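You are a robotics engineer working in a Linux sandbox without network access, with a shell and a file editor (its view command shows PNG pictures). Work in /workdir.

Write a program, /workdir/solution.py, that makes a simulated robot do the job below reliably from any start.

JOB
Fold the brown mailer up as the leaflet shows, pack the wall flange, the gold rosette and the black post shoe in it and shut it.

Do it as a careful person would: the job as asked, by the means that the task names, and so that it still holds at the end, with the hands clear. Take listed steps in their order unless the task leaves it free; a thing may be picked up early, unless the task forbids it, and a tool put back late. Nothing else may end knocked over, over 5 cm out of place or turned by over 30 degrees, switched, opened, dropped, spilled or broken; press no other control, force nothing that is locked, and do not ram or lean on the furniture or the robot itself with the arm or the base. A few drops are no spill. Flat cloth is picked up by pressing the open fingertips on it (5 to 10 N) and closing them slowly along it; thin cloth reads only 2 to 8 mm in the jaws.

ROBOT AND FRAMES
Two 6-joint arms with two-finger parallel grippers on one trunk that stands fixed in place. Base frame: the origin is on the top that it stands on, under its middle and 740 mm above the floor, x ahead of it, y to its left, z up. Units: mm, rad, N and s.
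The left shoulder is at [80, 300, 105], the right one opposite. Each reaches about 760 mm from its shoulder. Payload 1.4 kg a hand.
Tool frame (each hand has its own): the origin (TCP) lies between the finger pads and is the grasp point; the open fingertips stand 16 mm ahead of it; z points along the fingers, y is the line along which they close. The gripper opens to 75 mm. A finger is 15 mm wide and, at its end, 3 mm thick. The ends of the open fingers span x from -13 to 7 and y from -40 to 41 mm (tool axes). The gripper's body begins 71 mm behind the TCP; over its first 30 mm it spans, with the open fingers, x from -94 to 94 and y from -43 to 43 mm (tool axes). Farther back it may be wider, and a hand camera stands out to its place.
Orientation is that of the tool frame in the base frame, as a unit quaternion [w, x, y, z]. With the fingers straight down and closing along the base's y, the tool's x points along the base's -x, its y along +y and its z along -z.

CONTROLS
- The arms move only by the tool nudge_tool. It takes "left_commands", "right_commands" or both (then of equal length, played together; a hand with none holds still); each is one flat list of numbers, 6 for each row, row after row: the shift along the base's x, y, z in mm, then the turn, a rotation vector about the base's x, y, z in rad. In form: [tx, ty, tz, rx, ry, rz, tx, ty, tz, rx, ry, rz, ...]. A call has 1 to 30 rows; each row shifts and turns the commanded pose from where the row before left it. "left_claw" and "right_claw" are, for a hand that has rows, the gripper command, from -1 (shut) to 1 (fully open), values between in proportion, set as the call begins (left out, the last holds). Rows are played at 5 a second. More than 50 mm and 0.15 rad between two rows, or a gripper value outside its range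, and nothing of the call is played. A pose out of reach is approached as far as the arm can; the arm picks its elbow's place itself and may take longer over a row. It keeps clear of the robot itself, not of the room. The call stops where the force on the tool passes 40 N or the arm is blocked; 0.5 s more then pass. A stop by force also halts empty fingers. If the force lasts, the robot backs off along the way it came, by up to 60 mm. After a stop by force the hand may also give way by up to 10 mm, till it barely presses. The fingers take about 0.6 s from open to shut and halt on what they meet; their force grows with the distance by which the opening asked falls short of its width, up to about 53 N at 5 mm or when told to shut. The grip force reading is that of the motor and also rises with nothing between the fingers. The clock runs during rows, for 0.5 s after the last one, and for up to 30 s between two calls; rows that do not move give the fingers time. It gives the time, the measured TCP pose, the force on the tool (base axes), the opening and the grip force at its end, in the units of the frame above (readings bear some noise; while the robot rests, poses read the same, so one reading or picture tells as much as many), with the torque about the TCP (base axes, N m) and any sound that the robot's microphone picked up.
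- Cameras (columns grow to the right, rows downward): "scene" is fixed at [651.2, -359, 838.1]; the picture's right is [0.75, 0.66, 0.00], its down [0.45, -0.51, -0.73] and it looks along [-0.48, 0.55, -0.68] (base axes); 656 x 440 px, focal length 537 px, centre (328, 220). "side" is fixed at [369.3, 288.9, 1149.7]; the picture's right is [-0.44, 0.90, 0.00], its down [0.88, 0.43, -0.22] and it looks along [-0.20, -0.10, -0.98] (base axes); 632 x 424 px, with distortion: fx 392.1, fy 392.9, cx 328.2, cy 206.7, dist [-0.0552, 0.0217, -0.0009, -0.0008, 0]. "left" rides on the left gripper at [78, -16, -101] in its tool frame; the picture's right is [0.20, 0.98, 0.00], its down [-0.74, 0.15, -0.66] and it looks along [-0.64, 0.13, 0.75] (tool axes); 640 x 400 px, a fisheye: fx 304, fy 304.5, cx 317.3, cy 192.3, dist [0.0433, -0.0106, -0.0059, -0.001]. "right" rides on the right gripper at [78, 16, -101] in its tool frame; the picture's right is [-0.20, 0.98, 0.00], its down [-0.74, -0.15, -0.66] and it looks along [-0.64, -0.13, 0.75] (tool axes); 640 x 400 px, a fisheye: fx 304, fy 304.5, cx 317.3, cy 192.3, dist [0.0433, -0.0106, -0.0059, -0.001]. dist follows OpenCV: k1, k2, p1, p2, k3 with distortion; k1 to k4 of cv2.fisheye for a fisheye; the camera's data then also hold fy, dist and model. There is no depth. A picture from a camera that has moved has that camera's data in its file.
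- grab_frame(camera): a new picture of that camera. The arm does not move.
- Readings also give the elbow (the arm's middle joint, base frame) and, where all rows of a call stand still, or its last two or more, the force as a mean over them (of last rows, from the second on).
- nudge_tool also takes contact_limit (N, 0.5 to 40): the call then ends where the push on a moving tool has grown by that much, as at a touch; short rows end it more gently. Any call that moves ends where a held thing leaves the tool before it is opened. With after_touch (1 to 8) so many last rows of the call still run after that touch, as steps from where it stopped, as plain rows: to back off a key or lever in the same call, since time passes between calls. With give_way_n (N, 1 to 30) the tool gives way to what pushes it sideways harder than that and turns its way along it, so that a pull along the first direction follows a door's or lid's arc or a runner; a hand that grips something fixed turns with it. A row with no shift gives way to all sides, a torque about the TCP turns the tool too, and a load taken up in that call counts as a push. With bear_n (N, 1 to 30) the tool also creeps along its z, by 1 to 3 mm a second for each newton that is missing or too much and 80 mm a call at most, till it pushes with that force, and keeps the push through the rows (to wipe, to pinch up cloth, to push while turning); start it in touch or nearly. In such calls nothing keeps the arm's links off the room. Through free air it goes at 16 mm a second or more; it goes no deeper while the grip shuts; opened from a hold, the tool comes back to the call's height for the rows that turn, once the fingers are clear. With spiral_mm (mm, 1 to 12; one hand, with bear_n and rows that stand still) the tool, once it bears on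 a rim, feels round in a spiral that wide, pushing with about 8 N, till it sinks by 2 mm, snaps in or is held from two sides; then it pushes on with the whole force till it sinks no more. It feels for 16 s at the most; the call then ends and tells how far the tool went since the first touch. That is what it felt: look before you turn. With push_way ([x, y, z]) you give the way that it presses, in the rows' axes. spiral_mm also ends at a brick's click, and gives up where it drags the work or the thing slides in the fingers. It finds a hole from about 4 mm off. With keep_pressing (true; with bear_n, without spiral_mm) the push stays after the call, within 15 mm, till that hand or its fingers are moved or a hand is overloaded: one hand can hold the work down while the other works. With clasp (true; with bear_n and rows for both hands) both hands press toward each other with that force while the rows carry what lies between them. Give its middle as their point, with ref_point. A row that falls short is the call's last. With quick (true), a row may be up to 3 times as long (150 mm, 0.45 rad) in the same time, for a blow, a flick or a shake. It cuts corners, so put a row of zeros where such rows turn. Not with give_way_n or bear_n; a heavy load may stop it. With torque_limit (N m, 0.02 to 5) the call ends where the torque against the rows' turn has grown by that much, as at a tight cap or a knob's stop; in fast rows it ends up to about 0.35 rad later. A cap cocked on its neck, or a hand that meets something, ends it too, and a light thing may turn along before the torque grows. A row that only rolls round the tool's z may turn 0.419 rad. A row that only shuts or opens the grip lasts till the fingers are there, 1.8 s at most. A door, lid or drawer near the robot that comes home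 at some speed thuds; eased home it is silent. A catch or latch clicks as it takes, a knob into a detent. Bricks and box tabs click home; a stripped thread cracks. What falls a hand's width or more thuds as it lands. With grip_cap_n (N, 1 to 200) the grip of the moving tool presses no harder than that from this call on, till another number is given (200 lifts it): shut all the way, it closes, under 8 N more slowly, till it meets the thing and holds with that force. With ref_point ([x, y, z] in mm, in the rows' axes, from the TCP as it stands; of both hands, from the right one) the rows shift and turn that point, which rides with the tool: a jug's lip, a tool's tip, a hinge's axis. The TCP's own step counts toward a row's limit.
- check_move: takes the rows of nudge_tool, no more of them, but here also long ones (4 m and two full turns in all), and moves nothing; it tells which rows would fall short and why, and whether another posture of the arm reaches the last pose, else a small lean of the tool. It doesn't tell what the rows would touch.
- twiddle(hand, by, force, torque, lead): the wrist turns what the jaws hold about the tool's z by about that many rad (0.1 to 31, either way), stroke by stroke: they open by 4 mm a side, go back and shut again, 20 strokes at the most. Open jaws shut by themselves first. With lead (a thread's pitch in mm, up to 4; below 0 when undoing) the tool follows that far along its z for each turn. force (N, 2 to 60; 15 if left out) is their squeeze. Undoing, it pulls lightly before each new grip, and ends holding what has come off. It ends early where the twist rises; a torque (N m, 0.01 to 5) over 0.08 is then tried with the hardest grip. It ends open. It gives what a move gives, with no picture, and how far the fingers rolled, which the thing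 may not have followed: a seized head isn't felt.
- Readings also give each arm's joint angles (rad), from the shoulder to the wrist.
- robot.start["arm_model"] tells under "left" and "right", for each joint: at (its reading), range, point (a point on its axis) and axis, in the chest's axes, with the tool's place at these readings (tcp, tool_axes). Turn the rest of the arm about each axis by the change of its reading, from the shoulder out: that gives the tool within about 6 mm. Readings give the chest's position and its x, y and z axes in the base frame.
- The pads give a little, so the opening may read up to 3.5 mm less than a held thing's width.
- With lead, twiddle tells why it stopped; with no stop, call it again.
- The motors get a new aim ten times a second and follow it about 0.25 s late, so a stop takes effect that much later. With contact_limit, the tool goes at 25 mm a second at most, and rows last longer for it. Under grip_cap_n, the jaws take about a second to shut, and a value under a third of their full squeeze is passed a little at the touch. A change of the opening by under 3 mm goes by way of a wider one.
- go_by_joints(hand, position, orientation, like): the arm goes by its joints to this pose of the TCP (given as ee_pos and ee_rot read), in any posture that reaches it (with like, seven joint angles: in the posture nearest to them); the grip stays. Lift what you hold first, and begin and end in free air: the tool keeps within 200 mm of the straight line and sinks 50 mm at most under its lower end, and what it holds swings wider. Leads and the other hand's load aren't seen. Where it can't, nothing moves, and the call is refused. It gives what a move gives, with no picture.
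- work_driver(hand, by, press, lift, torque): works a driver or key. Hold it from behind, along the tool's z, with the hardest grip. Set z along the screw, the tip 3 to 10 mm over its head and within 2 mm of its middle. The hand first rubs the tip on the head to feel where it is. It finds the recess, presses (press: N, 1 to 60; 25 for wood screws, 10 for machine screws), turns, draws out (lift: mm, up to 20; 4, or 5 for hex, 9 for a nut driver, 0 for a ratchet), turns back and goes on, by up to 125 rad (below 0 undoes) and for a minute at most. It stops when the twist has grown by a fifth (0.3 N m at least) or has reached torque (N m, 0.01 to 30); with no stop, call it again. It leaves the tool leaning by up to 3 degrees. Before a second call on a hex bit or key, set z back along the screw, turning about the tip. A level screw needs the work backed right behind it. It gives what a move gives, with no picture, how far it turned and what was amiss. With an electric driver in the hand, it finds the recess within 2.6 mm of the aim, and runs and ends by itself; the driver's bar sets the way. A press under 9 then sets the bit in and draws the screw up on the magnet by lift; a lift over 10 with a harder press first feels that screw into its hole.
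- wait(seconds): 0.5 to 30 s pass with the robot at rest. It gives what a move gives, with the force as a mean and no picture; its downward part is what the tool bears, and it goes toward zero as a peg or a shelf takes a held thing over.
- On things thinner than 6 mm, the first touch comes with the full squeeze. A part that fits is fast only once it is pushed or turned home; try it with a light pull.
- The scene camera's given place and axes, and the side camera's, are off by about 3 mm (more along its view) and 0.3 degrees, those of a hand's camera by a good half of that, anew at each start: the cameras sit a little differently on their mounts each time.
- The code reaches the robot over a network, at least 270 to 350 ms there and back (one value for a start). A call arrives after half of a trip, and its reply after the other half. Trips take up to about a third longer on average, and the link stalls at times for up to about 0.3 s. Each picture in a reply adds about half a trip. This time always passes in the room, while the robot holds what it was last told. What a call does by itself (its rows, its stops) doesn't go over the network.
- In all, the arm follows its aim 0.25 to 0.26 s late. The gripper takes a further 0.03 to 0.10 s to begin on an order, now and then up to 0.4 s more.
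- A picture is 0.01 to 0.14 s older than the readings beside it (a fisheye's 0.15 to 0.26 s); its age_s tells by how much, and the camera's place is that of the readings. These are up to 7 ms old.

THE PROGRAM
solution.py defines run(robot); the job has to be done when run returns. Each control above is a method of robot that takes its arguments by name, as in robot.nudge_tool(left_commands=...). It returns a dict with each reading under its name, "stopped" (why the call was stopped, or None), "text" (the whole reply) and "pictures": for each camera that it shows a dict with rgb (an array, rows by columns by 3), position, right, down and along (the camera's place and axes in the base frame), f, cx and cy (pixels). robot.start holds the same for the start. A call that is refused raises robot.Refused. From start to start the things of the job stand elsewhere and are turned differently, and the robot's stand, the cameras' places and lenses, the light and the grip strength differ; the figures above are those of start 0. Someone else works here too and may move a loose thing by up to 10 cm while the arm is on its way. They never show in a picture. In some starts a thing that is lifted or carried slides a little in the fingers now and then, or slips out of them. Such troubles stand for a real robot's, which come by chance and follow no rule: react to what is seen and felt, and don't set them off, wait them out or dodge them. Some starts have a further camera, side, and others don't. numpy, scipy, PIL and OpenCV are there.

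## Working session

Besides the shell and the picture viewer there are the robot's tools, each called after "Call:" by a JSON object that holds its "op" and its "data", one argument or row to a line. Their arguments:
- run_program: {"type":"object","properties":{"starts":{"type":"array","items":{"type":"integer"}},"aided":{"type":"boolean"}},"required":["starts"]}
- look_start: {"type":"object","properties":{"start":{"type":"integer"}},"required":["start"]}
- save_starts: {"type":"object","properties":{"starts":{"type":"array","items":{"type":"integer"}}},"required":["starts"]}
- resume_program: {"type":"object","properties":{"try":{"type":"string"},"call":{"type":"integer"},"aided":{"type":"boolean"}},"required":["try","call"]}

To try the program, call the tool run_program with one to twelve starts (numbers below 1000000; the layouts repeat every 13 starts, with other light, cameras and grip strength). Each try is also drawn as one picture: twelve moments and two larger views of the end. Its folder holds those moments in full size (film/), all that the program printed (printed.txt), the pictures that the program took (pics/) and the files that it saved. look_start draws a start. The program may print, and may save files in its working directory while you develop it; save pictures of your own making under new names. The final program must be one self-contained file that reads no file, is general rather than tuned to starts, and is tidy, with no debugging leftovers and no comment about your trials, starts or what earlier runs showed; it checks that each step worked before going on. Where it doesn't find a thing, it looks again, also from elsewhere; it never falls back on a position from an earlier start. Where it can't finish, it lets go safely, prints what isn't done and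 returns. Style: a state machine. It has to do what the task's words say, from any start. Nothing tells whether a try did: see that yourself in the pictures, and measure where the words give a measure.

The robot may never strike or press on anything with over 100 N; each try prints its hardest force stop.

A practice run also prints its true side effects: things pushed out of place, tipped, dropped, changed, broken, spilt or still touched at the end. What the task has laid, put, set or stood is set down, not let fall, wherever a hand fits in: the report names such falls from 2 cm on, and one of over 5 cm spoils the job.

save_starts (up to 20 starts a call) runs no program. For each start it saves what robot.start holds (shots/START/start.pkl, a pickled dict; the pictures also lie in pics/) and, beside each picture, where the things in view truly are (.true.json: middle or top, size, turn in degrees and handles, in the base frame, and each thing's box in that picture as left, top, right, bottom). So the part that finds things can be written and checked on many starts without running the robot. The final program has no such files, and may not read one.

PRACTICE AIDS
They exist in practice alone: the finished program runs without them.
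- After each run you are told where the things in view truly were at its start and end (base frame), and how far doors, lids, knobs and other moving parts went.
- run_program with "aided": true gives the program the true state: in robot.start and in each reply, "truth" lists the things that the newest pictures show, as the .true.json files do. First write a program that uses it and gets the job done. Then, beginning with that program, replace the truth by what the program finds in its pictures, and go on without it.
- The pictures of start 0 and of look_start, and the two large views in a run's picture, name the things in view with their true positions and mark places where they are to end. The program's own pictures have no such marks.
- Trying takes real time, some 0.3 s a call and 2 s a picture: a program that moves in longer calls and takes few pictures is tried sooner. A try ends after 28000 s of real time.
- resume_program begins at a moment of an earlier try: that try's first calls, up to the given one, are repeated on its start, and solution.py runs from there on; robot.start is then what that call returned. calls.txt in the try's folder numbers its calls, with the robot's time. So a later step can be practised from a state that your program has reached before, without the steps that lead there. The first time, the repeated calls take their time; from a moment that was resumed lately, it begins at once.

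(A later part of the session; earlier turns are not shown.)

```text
truly, at the start (base frame, mm): brown mailer middle [115.0, -113.0, 2.0], turned -91.0 degrees; wall flange middle [179.0, -419.0, 24.0], turned -167.0 degrees; brown mailer inside top [119.0, -113.0, 3.0], turned -91.0 degrees; gold rosette middle [199.0, -502.0, 24.0], turned -167.0 degrees; black post shoe middle [218.0, -584.0, 23.0], turned -167.0 degrees; brown mailer right lid wing middle [295.0, -230.0, 2.0], turned to 0.0 degrees (shut 90.0, open 0.0); brown mailer tuck flap middle [384.0, -118.0, 2.0], turned to -0.0 degrees (shut 90.0, open 0.0); leaflet middle [532.0, -117.0, 133.0], turned -90.0 degrees; brown mailer right back ear middle [203.0, -235.0, 2.0], turned to 0.0 degrees (shut 90.0, open 0.0); brown mailer lid middle [297.0, -116.0, 2.0], turned to -0.0 degrees (shut 90.0, open 0.0); brown mailer back wall middle [207.0, -114.0, 2.0], turned to -0.0 degrees (shut 90.0, open 0.0); order board middle [199.0, -502.0, 8.0], turned -167.0 degrees; brown mailer right wall top middle [111.0, -285.0, 2.0], turned to 0.0 degrees (shut 90.0, open 0.0); brown mailer right inner wall middle [111.0, -324.0, 2.0], turned to 0.0 degrees (shut 90.0, open 0.0); brown mailer right outer wall middle [112.0, -247.0, 2.0], turned to -0.0 degrees (shut 90.0, open 0.0); brown mailer left lid wing middle [299.0, -3.0, 2.0], turned to 0.0 degrees (shut 90.0, open 0.0)
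truly, at the end (base frame, mm): brown mailer middle [204.0, -17.0, 2.0], turned -109.0 degrees; gold rosette middle [234.0, 25.0, 12.0], turned -79.0 degrees; order board middle [199.0, -502.0, 8.0], turned -167.0 degrees; brown mailer right wall top middle [173.0, -107.0, 73.0], turned to 83.9 degrees (shut 90.0, open 0.0); brown mailer right lid wing middle [177.0, -100.0, 71.0], turned to 88.7 degrees (shut 90.0, open 0.0); brown mailer right outer wall middle [172.0, -110.0, 37.0], turned to 89.6 degrees (shut 90.0, open 0.0); brown mailer left wall top middle [235.0, 74.0, 73.0], turned to 86.1 degrees (shut 90.0, open 0.0); brown mailer left outer wall middle [236.0, 77.0, 37.0], turned to 89.6 degrees (shut 90.0, open 0.0); brown mailer left lid wing middle [234.0, 66.0, 71.0], turned to 88.2 degrees (shut 90.0, open 0.0); leaflet middle [532.0, -117.0, 133.0], turned -90.0 degrees; brown mailer left inner wall middle [234.0, 70.0, 38.0], turned to 94.2 degrees (shut 90.0, open 0.0); brown mailer back wall middle [260.0, -36.0, 37.0], turned to 85.4 degrees (shut 90.0, open 0.0); brown mailer lid middle [215.0, -20.0, 95.0], turned to 70.5 degrees (shut 90.0, open 0.0)
truly, parts that move: brown mailer right lid wing turns from 90 (shut) to 0 (open) degrees: 0 at the start, -0.9 to 110.6 on the way, 88.7 at the end; brown mailer tuck flap turns from 90 (shut) to 0 (open) degrees: -0 at the start, -0.6 to 93.7 on the way, 23.3 at the end; brown mailer right back ear turns from 90 (shut) to 0 (open) degrees: 0 at the start, 0 to 152.4 on the way, 89.5 at the end; brown mailer lid turns from 90 (shut) to 0 (open) degrees: -0 at the start, -7 to 92.9 on the way, 70.5 at the end; brown mailer back wall turns from 90 (shut) to 0 (open) degrees: -0 at the start, -0.5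 to 92.4 on the way, 85.4 at the end; brown mailer right wall top turns from 90 (shut) to 0 (open) degrees: 0 at the start, -0.7 to 88.9 on the way, 83.9 at the end; brown mailer right inner wall turns from 90 (shut) to 0 (open) degrees: 0 at the start, 0 to 110.2 on the way, 95.4 at the end; brown mailer right outer wall turns from 90 (shut) to 0 (open) degrees: -0 at the start, -0.5 to 90.4 on the way, 89.6 at the end

start 15608: the program ran to its end; ended at 933 s after 446 calls; force stops 0; side effects: none; picture: runs/086_start15608/film.png
truly, at the start (base frame, mm): brown mailer middle [136.0, 109.0, 2.0], turned -100.0 degrees; wall flange middle [252.0, -291.0, 24.0], turned -10.0 degrees; brown mailer inside top [140.0, 108.0, 3.0], turned -100.0 degrees; gold rosette middle [266.0, -207.0, 24.0], turned -10.0 degrees; black post shoe middle [281.0, -124.0, 23.0], turned -10.0 degrees; brown mailer left lid wing middle [334.0, 190.0, 2.0], turned to 0.0 degrees (shut 90.0, open 0.0); order board middle [266.0, -207.0, 8.0], turned -10.0 degrees; brown mailer left back ear middle [245.0, 212.0, 2.0], turned to 0.0 degrees (shut 90.0, open 0.0); leaflet middle [538.0, 112.0, 133.0], turned -87.0 degrees; brown mailer left inner wall middle [171.0, 317.0, 2.0], turned to 0.0 degrees (shut 90.0, open 0.0); brown mailer tuck flap middle [401.0, 64.0, 2.0], turned to -0.0 degrees (shut 90.0, open 0.0); brown mailer lid middle [316.0, 79.0, 2.0], turned to -0.0 degrees (shut 90.0, open 0.0); brown mailer left wall top middle [165.0, 279.0, 2.0], turned to 0.0 degrees (shut 90.0, open 0.0); brown mailer left outer wall middle [158.0, 241.0, 2.0], turned to -0.0 degrees (shut 90.0, open 0.0); brown mailer back wall middle [227.0, 94.0, 2.0],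 turned to -0.0 degrees (shut 90.0, open 0.0); brown mailer right lid wing middle [297.0, -33.0, 2.0], turned to 0.0 degrees (shut 90.0, open 0.0)
truly, at the end (base frame, mm): brown mailer middle [109.0, 103.0, 2.0], turned -81.0 degrees; wall flange middle [252.0, -291.0, 24.0], turned -10.0 degrees; brown mailer inside top [113.0, 103.0, 3.0], turned -81.0 degrees; gold rosette middle [266.0, -207.0, 24.0], turned -10.0 degrees; black post shoe middle [281.0, -124.0, 23.0], turned -10.0 degrees; brown mailer left lid wing middle [272.0, 242.0, 2.0], turned to 1.0 degrees (shut 90.0, open 0.0); order board middle [266.0, -207.0, 8.0], turned -10.0 degrees; brown mailer left back ear middle [182.0, 223.0, 24.0], turned to 60.0 degrees (shut 90.0, open 0.0); brown mailer left inner wall middle [77.0, 311.0, 2.0], turned to 0.1 degrees (shut 90.0, open 0.0); brown mailer left wall top middle [83.0, 273.0, 2.0], turned to 0.2 degrees (shut 90.0, open 0.0); brown mailer tuck flap middle [375.0, 144.0, 2.0], turned to -0.0 degrees (shut 90.0, open 0.0); brown mailer left outer wall middle [89.0, 235.0, 2.0], turned to 0.3 degrees (shut 90.0, open 0.0); brown mailer lid middle [289.0, 130.0, 2.0], turned to 0.3 degrees (shut 90.0, open 0.0); brown mailer back wall middle [200.0, 117.0, 2.0], turned to -0.4 degrees (shut 90.0, open 0.0); brown mailer left front ear middle [23.0, 209.0, 35.0], turned to -21.0 degrees (shut 90.0, open 0.0); leaflet middle [538.0, 112.0, 133.0], turned -87.0 degrees
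truly, parts that move: brown mailer left lid wing turns from 90 (shut) to 0 (open) degrees: 0 at the start, 0 to 1.3 on the way, 1 at the end; brown mailer left back ear turns from 90 (shut) to 0 (open) degrees: 0 at the start, 0 to 105.5 on the way, 60 at the end; brown mailer left inner wall turns from 90 (shut) to 0 (open) degrees: 0 at the start, 0 to 0.1 on the way, 0.1 at the end; brown mailer tuck flap turns from 90 (shut) to 0 (open) degrees: -0 at the start, -0 to -0 on the way, -0 at the end; brown mailer lid turns from 90 (shut) to 0 (open) degrees: -0 at the start, -0 to 0.6 on the way, 0.3 at the end; brown mailer left wall top turns from 90 (shut) to 0 (open) degrees: 0 at the start, 0 to 0.2 on the way, 0.2 at the end; brown mailer left outer wall turns from 90 (shut) to 0 (open) degrees: -0 at the start, -0 to 0.6 on the way, 0.3 at the end; brown mailer back wall turns from 90 (shut) to 0 (open) degrees: -0 at the start, -0.7 to 3.3 on the way, -0.4 at the end

start 15609: the program ran to its end; ended at 1802 s after 820 calls; force stops 1, the hardest at 40 N; side effects: none; picture: runs/086_start15609/film.png
truly, at the start (base frame, mm): brown mailer middle [184.0, 225.0, 2.0], turned 94.0 degrees; wall flange middle [43.0, 577.0, 24.0], turned -95.0 degrees; brown mailer inside top [180.0, 224.0, 3.0], turned 94.0 degrees; gold rosette middle [128.0, 570.0, 24.0], turned -95.0 degrees; black post shoe middle [213.0, 563.0, 23.0], turned -95.0 degrees; brown mailer front wall middle [276.0, 230.0, 2.0], turned to -0.0 degrees (shut 90.0, open 0.0); brown mailer right front ear middle [267.0, 350.0, 2.0], turned to -0.0 degrees (shut 90.0, open 0.0); brown mailer left front ear middle [282.0, 110.0, 2.0], turned to -0.0 degrees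 (shut 90.0, open 0.0); brown mailer right outer wall middle [176.0, 358.0, 2.0], turned to 0.0 degrees (shut 90.0, open 0.0); brown mailer right wall top middle [173.0, 397.0, 2.0], turned to 0.0 degrees (shut 90.0, open 0.0); brown mailer right inner wall middle [171.0, 435.0, 2.0], turned to 0.0 degrees (shut 90.0, open 0.0); brown mailer left outer wall middle [192.0, 91.0, 2.0], turned to -0.0 degrees (shut 90.0, open 0.0); brown mailer right back ear middle [86.0, 339.0, 2.0], turned to 0.0 degrees (shut 90.0, open 0.0); brown mailer back wall middle [92.0, 219.0, 2.0], turned to 0.0 degrees (shut 90.0, open 0.0); brown mailer left wall top middle [195.0, 52.0, 2.0], turned to 0.0 degrees (shut 90.0, open 0.0); brown mailer left inner wall middle [197.0, 14.0, 2.0], turned to 0.0 degrees (shut 90.0, open 0.0)
truly, at the end (base frame, mm): order board middle [128.0, 570.0, 8.0], turned -95.0 degrees; brown mailer right wall top middle [182.0, -108.0, 73.0], turned to 83.8 degrees (shut 90.0, open 0.0); brown mailer right outer wall middle [182.0, -111.0, 37.0], turned to 89.6 degrees (shut 90.0, open 0.0); brown mailer left wall top middle [209.0, 81.0, 73.0], turned to 84.4 degrees (shut 90.0, open 0.0); brown mailer right inner wall middle [183.0, -104.0, 38.0], turned to 95.6 degrees (shut 90.0, open 0.0); brown mailer left outer wall middle [209.0, 84.0, 37.0], turned to 89.6 degrees (shut 90.0, open 0.0); brown mailer left inner wall middle [208.0, 77.0, 38.0], turned to 95.3 degrees (shut 90.0, open 0.0); brown mailer left lid wing middle [216.0, 72.0, 44.0], turned to 88.8 degrees (shut 90.0, open 0.0); brown mailer right front ear middle [148.0, -103.0, 38.0], turned to 89.5 degrees (shut 90.0, open 0.0); brown mailer left front ear middle [175.0, 86.0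, 38.0], turned to 89.5 degrees (shut 90.0, open 0.0); brown mailer back wall middle [254.0, -22.0, 37.0], turned to 86.0 degrees (shut 90.0, open 0.0); brown mailer lid middle [202.0, -14.0, 70.0], turned to 96.4 degrees (shut 90.0, open 0.0)
truly, parts that move: brown mailer front wall turns from 90 (shut) to 0 (open) degrees: -0 at the start, -0 to 153.3 on the way, 84.5 at the end; brown mailer right front ear turns from 90 (shut) to 0 (open) degrees: -0 at the start, -47 to 149.6 on the way, 89.5 at the end; brown mailer left front ear turns from 90 (shut) to 0 (open) degrees: -0 at the start, -47 to 149.4 on the way, 89.5 at the end; brown mailer right outer wall turns from 90 (shut) to 0 (open) degrees: 0 at the start, -4.6 to 90.7 on the way, 89.6 at the end; brown mailer right wall top turns from 90 (shut) to 0 (open) degrees: 0 at the start, -0.7 to 89.4 on the way, 83.8 at the end; brown mailer right inner wall turns from 90 (shut) to 0 (open) degrees: 0 at the start, 0 to 110.2 on the way, 95.6 at the end; brown mailer left outer wall turns from 90 (shut) to 0 (open) degrees: -0 at the start, -1.6 to 90.4 on the way, 89.6 at the end; brown mailer right back ear turns from 90 (shut) to 0 (open) degrees: 0 at the start, 0 to 152.6 on the way, 89.5 at the end

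start 15610: the program ran to its end; ended at 1711 s after 807 calls; force stops 2, the hardest at 44 N; side effects: none; picture: runs/086_start15610/film.png
truly, at the start (base frame, mm): brown mailer middle [169.0, 93.0, 2.0], turned 106.0 degrees; wall flange middle [182.0, 586.0, 24.0], turned 173.0 degrees; brown mailer inside top [165.0, 92.0, 3.0], turned 106.0 degrees; gold rosette middle [171.0, 502.0, 24.0], turned 173.0 degrees; black post shoe middle [161.0, 417.0, 23.0], turned 173.0 degrees; brown mailer right front ear middle [223.0, 234.0, 2.0], turned to -0.0 degrees (shut 90.0, open 0.0); brown mailer front wall middle [257.0, 119.0, 2.0], turned to 0.0 degrees (shut 90.0, open 0.0); brown mailer left inner wall middle [227.0, -109.0, 2.0], turned to 0.0 degrees (shut 90.0, open 0.0); brown mailer right outer wall middle [132.0, 222.0, 2.0], turned to -0.0 degrees (shut 90.0, open 0.0); brown mailer right wall top middle [121.0, 260.0, 2.0], turned to 0.0 degrees (shut 90.0, open 0.0); brown mailer right inner wall middle [111.0, 296.0, 2.0], turned to 0.0 degrees (shut 90.0, open 0.0); brown mailer left wall top middle [216.0, -73.0, 2.0], turned to 0.0 degrees (shut 90.0, open 0.0); order board middle [171.0, 502.0, 8.0], turned 173.0 degrees; brown mailer left front ear middle [289.0, 3.0, 2.0], turned to -0.0 degrees (shut 90.0, open 0.0); brown mailer left outer wall middle [205.0, -35.0, 2.0], turned to -0.0 degrees (shut 90.0, open 0.0); brown mailer right back ear middle [48.0, 184.0, 2.0], turned to 0.0 degrees (shut 90.0, open 0.0)
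truly, at the end (base frame, mm): order board middle [171.0, 502.0, 8.0], turned 173.0 degrees; brown mailer right wall top middle [218.0, -123.0, 73.0], turned to 81.2 degrees (shut 90.0, open 0.0); brown mailer right outer wall middle [218.0, -127.0, 37.0], turned to 89.6 degrees (shut 90.0, open 0.0); brown mailer right inner wall middle [218.0, -119.0, 39.0], turned to 98.2 degrees (shut 90.0, open 0.0); brown mailer right lid wing middle [222.0, -115.0, 44.0], turned to 89.2 degrees (shut 90.0, open 0.0); brown mailer right front ear middle [185.0, -126.0, 37.0], turned to 89.5 degrees (shut 90.0, open 0.0); brown mailer left wall top middle [200.0, 66.0, 73.0], turned to 88.4 degrees (shut 90.0, open 0.0); brown mailer left outer wall middle [200.0, 70.0, 37.0], turned to 89.6 degrees (shut 90.0, open 0.0); brown mailer left inner wall middle [200.0, 63.0, 38.0], turned to 92.0 degrees (shut 90.0, open 0.0); brown mailer left lid wing middle [206.0, 59.0, 44.0], turned to 88.2 degrees (shut 90.0, open 0.0); brown mailer lid middle [212.0, -28.0, 70.0], turned to 94.0 degrees (shut 90.0, open 0.0); brown mailer back wall middle [266.0, -23.0, 37.0], turned to 88.4 degrees (shut 90.0, open 0.0); brown mailer left front ear middle [166.0, 63.0, 37.0], turned to 89.5 degrees (shut 90.0, open 0.0); brown mailer tuck flap middle [157.0, -33.0, 36.0], turned to 85.3 degrees (shut 90.0, open 0.0); brown mailer front wall middle [150.0, -34.0, 37.0], turned to 86.3 degrees (shut 90.0, open 0.0)
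truly, parts that move: brown mailer right front ear turns from 90 (shut) to 0 (open) degrees: -0 at the start, -59.8 to 149.3 on the way, 89.5 at the end; brown mailer front wall turns from 90 (shut) to 0 (open) degrees: 0 at the start, 0 to 153.5 on the way, 86.3 at the end; brown mailer left inner wall turns from 90 (shut) to 0 (open) degrees: 0 at the start, -0.1 to 108.1 on the way, 92 at the end; brown mailer right outer wall turns from 90 (shut) to 0 (open) degrees: -0 at the start, -0.9 to 90.4 on the way, 89.6 at the end; brown mailer right wall top turns from 90 (shut) to 0 (open) degrees: 0 at the start, -0.6 to 87.1 on the way, 81.2 at the end; brown mailer right inner wall turns from 90 (shut) to 0 (open) degrees: 0 at the start, 0 to 122.8 on the way, 98.2 at the end; brown mailer left wall top turns from 90 (shut) to 0 (open) degrees: 0 at the start, -0.8 to 89.1 on the way, 88.4 at the end; brown mailer left front ear turns from 90 (shut) to 0 (open) degrees: -0 at the start, -47.6 to 150 on the way, 89.5 at the end

start 15611: the program ran to its end; ended at 2038 s after 957 calls; force stops 0; side effects: none; picture: runs/086_start15611/film.png
truly, at the start (base frame, mm): brown mailer middle [140.0, 79.0, 2.0], turned -74.0 degrees; wall flange middle [344.0, -350.0, 24.0], turned 25.0 degrees; brown mailer inside top [144.0, 80.0, 3.0], turned -74.0 degrees; gold rosette middle [307.0, -273.0, 24.0], turned 25.0 degrees; black post shoe middle [271.0, -196.0, 23.0], turned 25.0 degrees; order board middle [307.0, -273.0, 8.0], turned 25.0 degrees; brown mailer left lid wing middle [283.0, 239.0, 2.0], turned to 0.0 degrees (shut 90.0, open 0.0); brown mailer tuck flap middle [398.0, 155.0, 2.0], turned to -0.0 degrees (shut 90.0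, open 0.0); leaflet middle [540.0, 131.0, 133.0], turned -89.0 degrees; brown mailer lid middle [315.0, 130.0, 2.0], turned to -0.0 degrees (shut 90.0, open 0.0); brown mailer left back ear middle [193.0, 220.0, 2.0], turned to 0.0 degrees (shut 90.0, open 0.0); brown mailer back wall middle [228.0, 105.0, 2.0], turned to -0.0 degrees (shut 90.0, open 0.0); brown mailer right inner wall middle [199.0, -123.0, 2.0], turned to 0.0 degrees (shut 90.0, open 0.0); brown mailer right lid wing middle [347.0, 21.0, 2.0], turned to 0.0 degrees (shut 90.0, open 0.0); brown mailer right wall top middle [188.0, -87.0, 2.0], turned to 0.0 degrees (shut 90.0, open 0.0); brown mailer left outer wall middle [102.0, 208.0, 2.0], turned to -0.0 degrees (shut 90.0, open 0.0)
truly, at the end (base frame, mm): order board middle [309.0, -274.0, 8.0], turned 26.0 degrees; brown mailer right wall top middle [187.0, -116.0, 73.0], turned to 86.3 degrees (shut 90.0, open 0.0); brown mailer right outer wall middle [187.0, -119.0, 37.0], turned to 89.6 degrees (shut 90.0, open 0.0); brown mailer right inner wall middle [187.0, -112.0, 38.0], turned to 94.0 degrees (shut 90.0, open 0.0); leaflet middle [541.0, 132.0, 133.0], turned -89.0 degrees; brown mailer left wall top middle [180.0, 75.0, 73.0], turned to 79.9 degrees (shut 90.0, open 0.0); brown mailer left outer wall middle [180.0, 78.0, 37.0], turned to 89.7 degrees (shut 90.0, open 0.0); brown mailer left inner wall middle [180.0, 71.0, 39.0], turned to 99.4 degrees (shut 90.0, open 0.0); brown mailer left lid wing middle [185.0, 67.0, 44.0], turned to 89.2 degrees (shut 90.0, open 0.0); brown mailer back wall middle [241.0, -18.0, 37.0], turned to 88.3 degrees (shut 90.0, open 0.0); brown mailer lid middle [187.0, -20.0, 70.0], turned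 to 94.1 degrees (shut 90.0, open 0.0)
truly, parts that move: brown mailer left lid wing turns from 90 (shut) to 0 (open) degrees: 0 at the start, -1.9 to 109.1 on the way, 89.2 at the end; brown mailer tuck flap turns from 90 (shut) to 0 (open) degrees: -0 at the start, -1.9 to 104.7 on the way, 85.2 at the end; brown mailer lid turns from 90 (shut) to 0 (open) degrees: -0 at the start, -6.9 to 94.2 on the way, 94.1 at the end; brown mailer left back ear turns from 90 (shut) to 0 (open) degrees: 0 at the start, 0 to 152.4 on the way, 89.5 at the end; brown mailer back wall turns from 90 (shut) to 0 (open) degrees: -0 at the start, -0.3 to 92.4 on the way, 88.3 at the end; brown mailer right inner wall turns from 90 (shut) to 0 (open) degrees: 0 at the start, -0.1 to 110.1 on the way, 94 at the end; brown mailer right lid wing turns from 90 (shut) to 0 (open) degrees: 0 at the start, 0 to 110.2 on the way, 88.2 at the end; brown mailer right wall top turns from 90 (shut) to 0 (open) degrees: 0 at the start, -1.3 to 89.2 on the way, 86.3 at the end

start 15612: the program ran to its end; ended at 1898 s after 890 calls; force stops 0; side effects: none; picture: runs/086_start15612/film.png
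truly, at the start (base frame, mm): brown mailer middle [132.0, -75.0, 2.0], turned -97.0 degrees; wall flange middle [171.0, -455.0, 24.0], turned -122.0 degrees; brown mailer inside top [136.0, -76.0, 3.0], turned -97.0 degrees; gold rosette middle [243.0, -500.0, 24.0], turned -122.0 degrees; black post shoe middle [315.0, -545.0, 23.0], turned -122.0 degrees; order board middle [243.0, -500.0, 8.0], turned -122.0 degrees; brown mailer left lid wing middle [326.0, 16.0, 2.0], turned to 0.0 degrees (shut 90.0, open 0.0); brown mailer left inner wall middle [157.0, 134.0, 2.0], turned to 0.0 degrees (shut 90.0, open 0.0); brown mailer left back ear middle [236.0, 33.0, 2.0], turned to 0.0 degrees (shut 90.0, open 0.0); brown mailer left wall top middle [152.0, 96.0, 2.0], turned to 0.0 degrees (shut 90.0, open 0.0); brown mailer left outer wall middle [148.0, 58.0, 2.0], turned to -0.0 degrees (shut 90.0, open 0.0); brown mailer right inner wall middle [108.0, -285.0, 2.0], turned to 0.0 degrees (shut 90.0, open 0.0); brown mailer right wall top middle [112.0, -247.0, 2.0], turned to 0.0 degrees (shut 90.0, open 0.0); brown mailer lid middle [314.0, -97.0, 2.0], turned to -0.0 degrees (shut 90.0, open 0.0); brown mailer tuck flap middle [400.0, -107.0, 2.0], turned to -0.0 degrees (shut 90.0, open 0.0); leaflet middle [540.0, -106.0, 133.0], turned -89.0 degrees
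truly, at the end (base frame, mm): order board middle [243.0, -500.0, 8.0], turned -122.0 degrees; brown mailer left wall top middle [216.0, 107.0, 73.0], turned to 84.5 degrees (shut 90.0, open 0.0); brown mailer left outer wall middle [216.0, 111.0, 37.0], turned to 89.6 degrees (shut 90.0, open 0.0); brown mailer right wall top middle [222.0, -83.0, 73.0], turned to 87.7 degrees (shut 90.0, open 0.0); brown mailer left inner wall middle [216.0, 104.0, 38.0], turned to 94.9 degrees (shut 90.0, open 0.0); brown mailer left lid wing middle [220.0, 100.0, 44.0], turned to 89.2 degrees (shut 90.0, open 0.0); brown mailer right outer wall middle [222.0, -86.0, 37.0], turned to 89.6 degrees (shut 90.0, open 0.0); brown mailer right inner wall middle [222.0, -80.0, 38.0], turned to 92.6 degrees (shut 90.0, open 0.0); leaflet middle [540.0, -106.0, 133.0], turned -89.0 degrees; brown mailer back wall middle [276.0, 14.0, 37.0], turned to 88.9 degrees (shut 90.0, open 0.0); brown mailer lid middle [222.0, 12.0, 70.0], turned to 93.5 degrees (shut 90.0, open 0.0)
truly, parts that move: brown mailer left lid wing turns from 90 (shut) to 0 (open) degrees: 0 at the start, 0 to 111 on the way, 89.2 at the end; brown mailer left inner wall turns from 90 (shut) to 0 (open) degrees: 0 at the start, -0.1 to 108.9 on the way, 94.9 at the end; brown mailer left back ear turns from 90 (shut) to 0 (open) degrees: 0 at the start, 0 to 152.5 on the way, 89.5 at the end; brown mailer left wall top turns from 90 (shut) to 0 (open) degrees: 0 at the start, -0.7 to 98.1 on the way, 84.5 at the end; brown mailer left outer wall turns from 90 (shut) to 0 (open) degrees: -0 at the start, -7.4 to 90.3 on the way, 89.6 at the end; brown mailer right inner wall turns from 90 (shut) to 0 (open) degrees: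 0 at the start, -0.3 to 103.7 on the way, 92.6 at the end; brown mailer right wall top turns from 90 (shut) to 0 (open) degrees: 0 at the start, -0.9 to 89.7 on the way, 87.7 at the end; brown mailer lid turns from 90 (shut) to 0 (open) degrees: -0 at the start, -6.2 to 93.5 on the way, 93.5 at the end
```

```bash
cd /workdir; grep -E '^(!!|END|STOP|CRASH)' runs/086_start*/log.txt | cut -c15-200
```

```text
15600/log.txt:!! 795 The mailer is folded, packed and shut.
15600/log.txt:END 795 DONE t1699 wall1974 cpu226 setbacks 0 rss340
15601/log.txt:!! 126 Setback in folding up the front wall and the back ears: the card is not between the pads.
15601/log.txt:!! 497 Setback in rolling in the side walls: the tabs did not click home.
15601/log.txt:!! 894 The mailer is folded, packed and shut.
15601/log.txt:END 894 DONE t1920 wall2273 cpu240 setbacks 2 rss339
15602/log.txt:!! 451 Setback in rolling in the side walls: the tabs did not click home.
15602/log.txt:!! 846 The mailer is folded, packed and shut.
15602/log.txt:END 846 DONE t1773 wall2114 cpu245 setbacks 1 rss364
15603/log.txt:!! 1155 Setback in shutting the lid: a fingertip has landed on the card's edge.
15603/log.txt:!! ROUTE 1178 left -13 -21 21
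15603/log.txt:STOP wall time
15603/log.txt:END 1245 TUCK t2613 wall3003 cpu337 setbacks 1 rss345
15605/log.txt:!! 785 The mailer is folded, packed and shut.
15605/log.txt:END 785 DONE t1602 wall1914 cpu220 setbacks 0 rss339
15606/log.txt:!! 811 The mailer is folded, packed and shut.
15606/log.txt:END 811 DONE t1758 wall2112 cpu239 setbacks 0 rss359
15607/log.txt:!! 148 Setback in folding up the front wall and the back ears: the fingertip missed the flap's edge.
15607/log.txt:!! 798 Setback in folding the tuck flap and the wings: a move was stopped.
15607/log.txt:!! 1080 Setback in shutting the lid: the mailer is not where it was.
15607/log.txt:!! 1123 Setback in shutting the lid: there is no way to lift the lid again.
15607/log.txt:!! 1127 Setback in shutting the lid: there is no way to lift the lid again.
15607/log.txt:!! 1131 Setback in shutting the lid: there is no way to lift the lid again.
15607/log.txt:!! 1135 Setback in shutting the lid: there is no way to lift the lid again.
15607/log.txt:!! 1139 Setback in shutting the lid: there is no way to lift the lid again.
15607/log.txt:!! 1143 Setback in shutting the lid: there is no way to lift the lid again.
15607/log.txt:!! 1147 Setback in shutting the lid: there is no way to lift the lid again.
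15607/log.txt:!! 1151 Setback in shutting the lid: there is no way to lift the lid again.
15607/log.txt:!! 1153 Stopped: too much went wrong in shutting the lid. Not done: shutting the lid; checking that the mailer stays shut
15607/log.txt:END 1153 TUCK t2398 wall2690 cpu334 setbacks 11 rss364
15608/log.txt:!! 192 Setback in folding up the front wall and the back ears: the stroke is out of reach.
15608/log.txt:!! 204 Setback in folding up the front wall and the back ears: the stroke is out of reach.
15608/log.txt:!! 215 Setback in folding up the front wall and the back ears: the stroke is out of reach.
15608/log.txt:!! 228 Setback in folding up the front wall and the back ears: the stroke is out of reach.
15608/log.txt:!! 239 Setback in folding up the front wall and the back ears: the stroke is out of reach.
15608/log.txt:!! 252 Setback in folding up the front wall and the back ears: the stroke is out of reach.
15608/log.txt:!! 265 Setback in folding up the front wall and the back ears: a move was stopped.
15608/log.txt:!! 336 Setback in folding up the front wall and the back ears: a fingertip has landed on the card's edge.
15608/log.txt:!! 446 Stopped: no progress in folding up the front wall and the back ears. Not done: folding up the front wall and the back ears; raising the back wall; sliding the mailer
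15608/log.txt:END 446 FLAPS t933 wall1149 cpu168 setbacks 8 rss328
15609/log.txt:!! 820 The mailer is folded, packed and shut.
15609/log.txt:END 820 DONE t1802 wall2070 cpu242 setbacks 0 rss362
15610/log.txt:!! 807 The mailer is folded, packed and shut.
15610/log.txt:END 807 DONE t1710 wall2042 cpu226 setbacks 0 rss361
15611/log.txt:!! 553 Setback in rolling in the side walls: the tabs did not click home.
15611/log.txt:!! 957 The mailer is folded, packed and shut.
15611/log.txt:END 957 DONE t2038 wall2307 cpu269 setbacks 1 rss367
15612/log.txt:!! 446 Setback in folding in the front ears: the stroke is out of reach.
15612/log.txt:!! 890 The mailer is folded, packed and shut.
15612/log.txt:END 890 DONE t1898 wall2138 cpu250 setbacks 1 rss366
```

```bash
cd /workdir; wc -l src/*.py; grep -E '^(!!|END|STOP|CRASH)' runs/086_start15608/log.txt | head -40; cat dev/load.py; cat solution.py
```

```text
   146 src/m0_head.py
   177 src/m1_arm.py
   143 src/m2_mailer.py
   400 src/m3_sight.py
    47 src/m3b_parts.py
   336 src/m4_plan.py
   181 src/m5_body.py
   148 src/m5_eyes.py
   823 src/m6_ops.py
   238 src/m7_job.py
  2639 total
!! 192 Setback in folding up the front wall and the back ears: the stroke is out of reach.
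!! 204 Setback in folding up the front wall and the back ears: the stroke is out of reach.
!! 215 Setback in folding up the front wall and the back ears: the stroke is out of reach.
!! 228 Setback in folding up the front wall and the back ears: the stroke is out of reach.
!! 239 Setback in folding up the front wall and the back ears: the stroke is out of reach.
!! 252 Setback in folding up the front wall and the back ears: the stroke is out of reach.
!! 265 Setback in folding up the front wall and the back ears: a move was stopped.
!! 336 Setback in folding up the front wall and the back ears: a fingertip has landed on the card's edge.
!! 446 Stopped: no progress in folding up the front wall and the back ears. Not done: folding up the front wall and the back ears; raising the back wall; sliding the mailer to where both hands reach it; folding in the front ears; rolling in the side walls; packing the parts; folding the tuck flap and the wings; bringing the wings in; shutting the lid; checking that the mailer stays shut
END 446 FLAPS t933 wall1149 cpu168 setbacks 8 rss328
import glob
def source(pat='m*.py'): return ''.join(open(f).read() for f in sorted(glob.glob('/workdir/src/'+pat)))
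def load(g,pat='m*.py'):
    for f in sorted(glob.glob('/workdir/src/'+pat)): exec(compile(open(f).read(),f,'exec'),g)
import sys; sys.path.insert(0,'/workdir/dev')
import h3,x2
def run(robot): h3.main(robot,limit=3000,setbacks=10,hook=x2.D)
```

```bash
cd /workdir; cat src/m7_job.py
```

```text
# ------------------------------------------------------------------------------- state machine

class State(Enum):
    SURVEY = "finding the mailer"
    FIND_PARTS = "finding the parts"
    FLAPS = "folding up the front wall and the back ears"
    BACK_WALL = "raising the back wall"
    STATION = "sliding the mailer to where both hands reach it"
    EARS = "folding in the front ears"
    SIDE_WALLS = "rolling in the side walls"
    PACK = "packing the parts"
    LID_FLAPS = "folding the tuck flap and the wings"
    WINGS = "bringing the wings in"
    TUCK = "shutting the lid"
    INSPECT = "checking that the mailer stays shut"
    DONE = "done"


MOST_VISITS = 24        # to one state
MOST_SETBACKS = 24


class Job:
    """Each state has a method of its name. That does one step, if what was last seen calls for one, and returns the next state."""

    def __init__(self, robot):
        self.world = World()
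        self.body = Body(robot, self.world)
        self.eyes = Eyes(self.body, self.world)
        self.state, self.visits = State.SURVEY, Counter()
        self.setbacks = 0
        self.failures = 0       # of steps, one after the other
        self.slides = 0         # since the last other step
        self.undo = []          # what has to be done, from last to first, if the present step fails
        self.latest = None      # the hand and the last pose of the latest stroke
        self.put_back = None    # returns the part last picked up to its place
        self.unsure = set()     # parts that have to be looked for again
        self.packed = []

    def run(self):
        try:
            while self.state is not State.DONE:
                self.advance()
            print("The mailer is folded, packed and shut.")
        except (GiveUp, self.body.robot.Refused) as reason:
            self.unwind()
            self.clear_hands()
            states = list(State)
            print(f"Stopped: {reason}. Not done:", "; ".join(state.value for state in states[states.index(self.state):-1]))

    def advance(self):
        self.visits[self.state] += 1
        if self.visits[self.state] > MOST_VISITS:
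            raise GiveUp("no progress in " + self.state.value)
        try:
            self.state = getattr(self, self.state.name.lower())()
        except Setback as setback:
            self.recover(setback)

    # The states

    def survey(self):
        self.eyes.survey(with_hands=self.setbacks > 1)
        return State.FIND_PARTS

    def find_parts(self):
        """The parts lie in a row along their board, which the hands and the mailer have to keep clear of."""
        self.eyes.find_parts(list(PARTS))
        row = np.array(list(self.world.parts.values()))
        middle = row.mean(0)
        x, y, _ = np.linalg.svd(row - middle)[2][0]
        self.world.board = on_table((middle[0], middle[1], np.degrees(np.arctan2(-x, y))))
        return State.FLAPS

    def flaps(self):
        return self.work_on(flap_steps(self.world), State.BACK_WALL)

    def back_wall(self):
        if self.world.angles["back"] > 30:
            return State.STATION
        if self.world.angles["back"] < 10 and flap_steps(self.world):
            return State.FLAPS
        return self.work_on([back_wall_step(self.world)])

    def station(self):
        legs = self.body.planner.way_to(MAIN_STATION) if self.slides < 3 else []
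        if legs:
            self.slide(legs)
            return State.STATION
        self.slides = 0
        return State.PACK if all(is_locked(self.world.angles, s) for s in (1, -1)) else State.EARS

    def ears(self):
        return self.work_on(ear_steps(self.world), State.SIDE_WALLS)

    def side_walls(self):
        if ear_steps(self.world):
            return State.EARS
        return self.work_on([roll_in_step(self.world, s) for s in (1, -1) if not is_locked(self.world.angles, s)], State.STATION)

    def pack(self):
        name = next((name for name in PARTS if name not in self.packed), None)
        if name is None:
            return State.LID_FLAPS
        if any(arm.loaded for arm in self.body.arms.values()):
            self.put_back()
        elif name in self.unsure:
            self.eyes.find_parts([name])
            self.unsure.remove(name)
        elif not self.world.holds(self.world.parts[name][None])[0]:
            self.work_on([pack_step(self.body.planner, name)])
            if name in self.unsure or not self.world.holds(self.world.parts[name][None])[0] or self.eyes.sees_packed(self.latest[0], name):
                return State.PACK
            self.unsure.add(name)
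        else:
            self.packed.append(name)
        return State.PACK

    def lid_flaps(self):
        due = [(name, last) for name, last in (("tuck", 98), (("wing", 1), 95), (("wing", -1), 95)) if self.world.angles[name] < 33]
        if due:
            return self.work_on(lid_flap_steps(self.world, *due[0]))
        wide = [s for s in (1, -1) if self.world.angles["wing", s] < 59 and self.visits[self.state] < 14]
        return self.work_on([overbend_step(self.world, s) for s in wide], State.WINGS, needed=False)

    def wings(self):
        """Wings that are between the walls keep the lid low; caught on the walls' tops, they do not."""
        angles = self.world.angles
        inside = angles["lid"] > 33 and all(angles["wing", s] > 72 for s in (1, -1))
        return self.work_on([] if inside else [wings_step(self.world)], State.TUCK)

    def tuck(self):
        angles, slope = self.world.angles, lid_slope(self.world.angles)
        if slope < 7:
            return State.INSPECT
        if self.world.footing(self.world.place) < -50:
            raise GiveUp("the mailer has come too near the table's edge")
        if slope > 65 or (slope > 40 and min(angles["wing", s] for s in (1, -1)) < 66):
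            return State.WINGS
        if slope < 36:
            return self.work_on([shut_step(self.world) if flap_is_inside(angles) else reopen_step(self.world)])
        return self.work_on([tuck_step(self.world)])

    def inspect(self):
        self.clear_hands()
        self.body.wait(5)
        self.look([RIGHT], {"lid": (30, 100)})
        if lid_slope(self.world.angles) > 7:
            return State.TUCK
        self.clear_hands()
        return State.DONE

    # What the states have in common

    def work_on(self, steps, then=None, needed=True):
        """Do the best of these steps, or slide the mailer to where it can be done; with no step left, go on to then."""
        if not steps:
            return then
        step, ways, legs = self.body.planner.choose(steps, slide=self.slides < 3)
        if step is None:
            self.slides = 0
            if not needed:
                return then
            self.look([HANDS[self.setbacks % 2]], {})
            raise Setback("there is no way to " + steps[0].name)
        if legs:
            self.slide(legs)
        else:
            self.slides = 0
            self.attempt(step.run, ways, step.sweep)
        return self.state

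    def slide(self, legs):
        self.slides += 1
        for way, path in legs:
            self.attempt(partial(slide, path), [way])
            off = self.world.place - path[-1]
            if norm(vec(off[0], off[1], 2 * wrap(off[2]))) > 25:
                return

    def attempt(self, run, ways, sweep=()):
        """Do a step with these strokes, and look at what has come of it."""
        passed = [dict(self.world.angles)]
        self.undo, self.latest = [], None
        try:
            self.body.park(OTHER[ways[-1].hand])
            run(self, *ways)
            self.undo, self.failures = [], 0
        except Setback as setback:
            self.failures += 1
            passed += sweep
            if self.latest:
                self.body.planner.shunned.append(self.latest)
            self.recover(setback)
        passed.append(self.world.angles)
        spans = {name: sorted(angles[name] for angles in passed) for name in free_hinges(self.world.angles)}
        ranges = {name: (span[0] - (6 if abs(span[0]) < 6 else 12), span[-1] + 20) for name, span in spans.items() if np.ptp(span) > 6}
        self.look([way.hand for way in ways], ranges)

    def look(self, hands, ranges):
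        """If the mailer is not seen at once, it may have tipped back, or its flaps may stand otherwise than expected."""
        world = self.world
        for _ in range(3):
            with suppress(Unseen):
                return self.eyes.look(hands, ranges)
            ranges = {name: (world.angles[name] - 45, world.angles[name] + 45) for name in free_hinges(world.angles)} | ranges
            hands = [OTHER[hands[0]]]
            if 10 < world.angles["back"] < 70:
                flaps = [way for s in (1, -1) for way in pressing_ways(world, s, 35)]
                for way in self.body.planner.rate([flaps], world.place[None])[1][0] or ():
                    with suppress(Setback):
                        right_mailer(self, way)
        raise GiveUp("the mailer can no longer be made out")

    def recover(self, setback):
        print(f"Setback in {self.state.value}: {setback}.")
        self.unwind()
        if isinstance(setback, Lost):
            self.unsure.add(setback.name)
        self.setbacks += 1
        if self.setbacks > MOST_SETBACKS:
            raise GiveUp("too much went wrong in " + self.state.value)

    def unwind(self):
        while self.undo:
            with suppress(Setback):
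                self.undo.pop()()

    def clear_hands(self):
        for hand in HANDS:
            with suppress(Setback):
                self.body.park(hand)


def run(robot):
    Job(robot).run()
```

```bash
cd /workdir; grep -E '^(>|##|!!|  =)' runs/086_start15608/log.txt | cut -c1-260 | head -120
```

```text
## 0 SURVEY t0 wall0 cpu1
  = 42 t57 survey (136,109,-100) err -0,0,0.5 
## 42 FIND_PARTS t57 wall64 cpu5
## 48 FLAPS t66 wall75 cpu6
> 48 prise 21 left m19 LBe roll=34 [-123.   86.    3.]
  = 66 t108 look (135,113,-100) err 0,2,-0.2  LBe=18
> 66 crease 17 left m15 LBe first=54 last=108 [-133.   86.   11.]
  = 82 t141 look (132,109,-101) err -1,1,0.4  LBe=60
> 82 slide left LBe (132,208,-125)
  = 95 t170 look (133,202,-123) err -1,0,-0.4  LBe=61
> 95 slide left LBe (150,241,175)
  = 108 t196 look (149,245,176) err -1,-1,0.0  LBe=62
> 108 slide right LBe (186,241,127)
  = 124 t223 look (186,245,128) err 1,-1,0.2  LBe=61
> 124 prise 27 left m24 front roll=46 [-78. -93.   3.]
  = 143 t264 look (183,245,128) err -1,-1,0.1  front=24 LBe=61
> 143 crease 15 left m13 front first=60 last=108 [-45. -99.  13.]
  = 159 t299 look (182,240,128) err -1,-2,-0.2  front=59 LBe=60
> 159 slide left front (146,207,92)
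  = 171 t326 look (147,205,92) err 1,-3,0.0  front=57 LBe=59
> 171 slide right front (200,108,68)
  = 187 t360 look (199,112,68) err 2,-2,0.5  front=58 LBe=58
> 187 crease 14 right m12 front first=94 last=156 [ 45. -86.  35.]
!! 192 Setback in folding up the front wall and the back ears: the stroke is out of reach.
  = 198 t380 look (198,113,68) err 1,-1,0.4  front=54 LBe=59
> 198 crease 14 right m12 front first=90 last=156 [ 45. -88.  33.]
!! 204 Setback in folding up the front wall and the back ears: the stroke is out of reach.
  = 211 t404 look (198,113,68) err 1,-1,0.4  front=55 LBe=59
> 211 crease 11 right m9 front first=55 last=156 [ 78. -82.  38.]
!! 215 Setback in folding up the front wall and the back ears: the stroke is out of reach.
  = 225 t430 look (201,113,68) err 4,-1,0.2  front=56 LBe=59
> 225 crease 11 right m9 front first=56 last=156 [ 78. -81.  39.]
!! 228 Setback in folding up the front wall and the back ears: the stroke is out of reach.
  = 235 t450 look (200,114,68) err 3,-0,0.3  front=56 LBe=59
> 235 crease 10 right m9 front first=56 last=156 [ 78. -81.  38.]
!! 239 Setback in folding up the front wall and the back ears: the stroke is out of reach.
  = 246 t472 look (200,114,68) err 3,0,0.4  front=56 LBe=59
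> 246 crease 10 right m12 front first=92 last=156 [ 45. -87.  33.]
!! 252 Setback in folding up the front wall and the back ears: the stroke is out of reach.
  = 259 t499 look (202,114,68) err 5,0,0.3  front=54 LBe=59
> 259 crease 7 right m10 front first=80 last=156 [-45. -86.  34.]
!! 265 Setback in folding up the front wall and the back ears: a move was stopped.
  = 272 t530 look (193,120,66) err 6,0,-0.3  front=75 LBe=60
> 272 slide right front (175,120,-30)
  = 287 t567 look (175,117,-29) err 3,1,-0.5  front=78 LBe=57?
> 287 crease 21 left m18 front first=92 last=156 [ 45. -69.  44.]
  = 304 t602 look (174,113,-29) err 5,1,-0.2  front=90 RFe=-22 LFe=-21? LBe=45/38!
> 304 slide left front (138,179,-53)
  = 317 t634 look (135,160,-50) err 4,0,0.8  front=92 RFe=-18? LFe=-21 LBe=48/55!
> 317 slide left front (153,160,-50)
  = 330 t661 look (142,157,-48) err 3,-0,0.9  front=92 RFe=-11? LFe=-21 LBe=48/55!
> 330 slide right front (124,91,-84)
!! 336 Setback in folding up the front wall and the back ears: a fingertip has landed on the card's edge.
  = 345 t690 look (137,166,-50) err 5,1,0.1  front=88 RFe=-4/-15! LFe=-21? LBe=61
> 345 prise 21 left m19 RBe roll=34 [123.  86.   3.]
  = 360 t732 look (128,181,-51) err 3,1,0.5  front=83 RFe=-5/-15! RBe=7 LFe=-21? LBe=64
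> 360 slide right front (110,148,-75)
  = 377 t773 look (107,154,-73) err 7,1,-0.2  front=87? RFe=-9/-15! RBe=5 LFe=-21? LBe=62
> 377 prise 25 left m22 RBe roll=40 [123.  86.   3.]
  = 396 t818 look (105,153,-73) err 4,2,0.2  front=87 RFe=-14? RBe=27 LFe=-22? LBe=59
> 396 slide right front (123,87,-85)
  = 412 t857 look (116,95,-82) err 7,1,-0.2  front=90 RFe=-15 RBe=27 LFe=-22? LBe=60?
> 412 crease 15 right m13 RBe first=63 last=108 [126.  87.  10.]
  = 428 t891 look (114,101,-82) err 5,1,0.2  front=87? RFe=-15 RBe=60 LFe=-22? LBe=60
> 428 crease 14 left m16 RBe first=86 last=152 [112.  87.  21.]
  = 445 t928 look (115,104,-81) err 6,1,-0.4  front=86 RFe=-16 RBe=88 LFe=-22 LBe=59
!! 446 Stopped: no progress in folding up the front wall and the back ears. Not done: folding up the front wall and the back ears; raising the back wall; sliding the mailer to where both hands reach it; folding in the front ears; rolling in the side walls; pac
```

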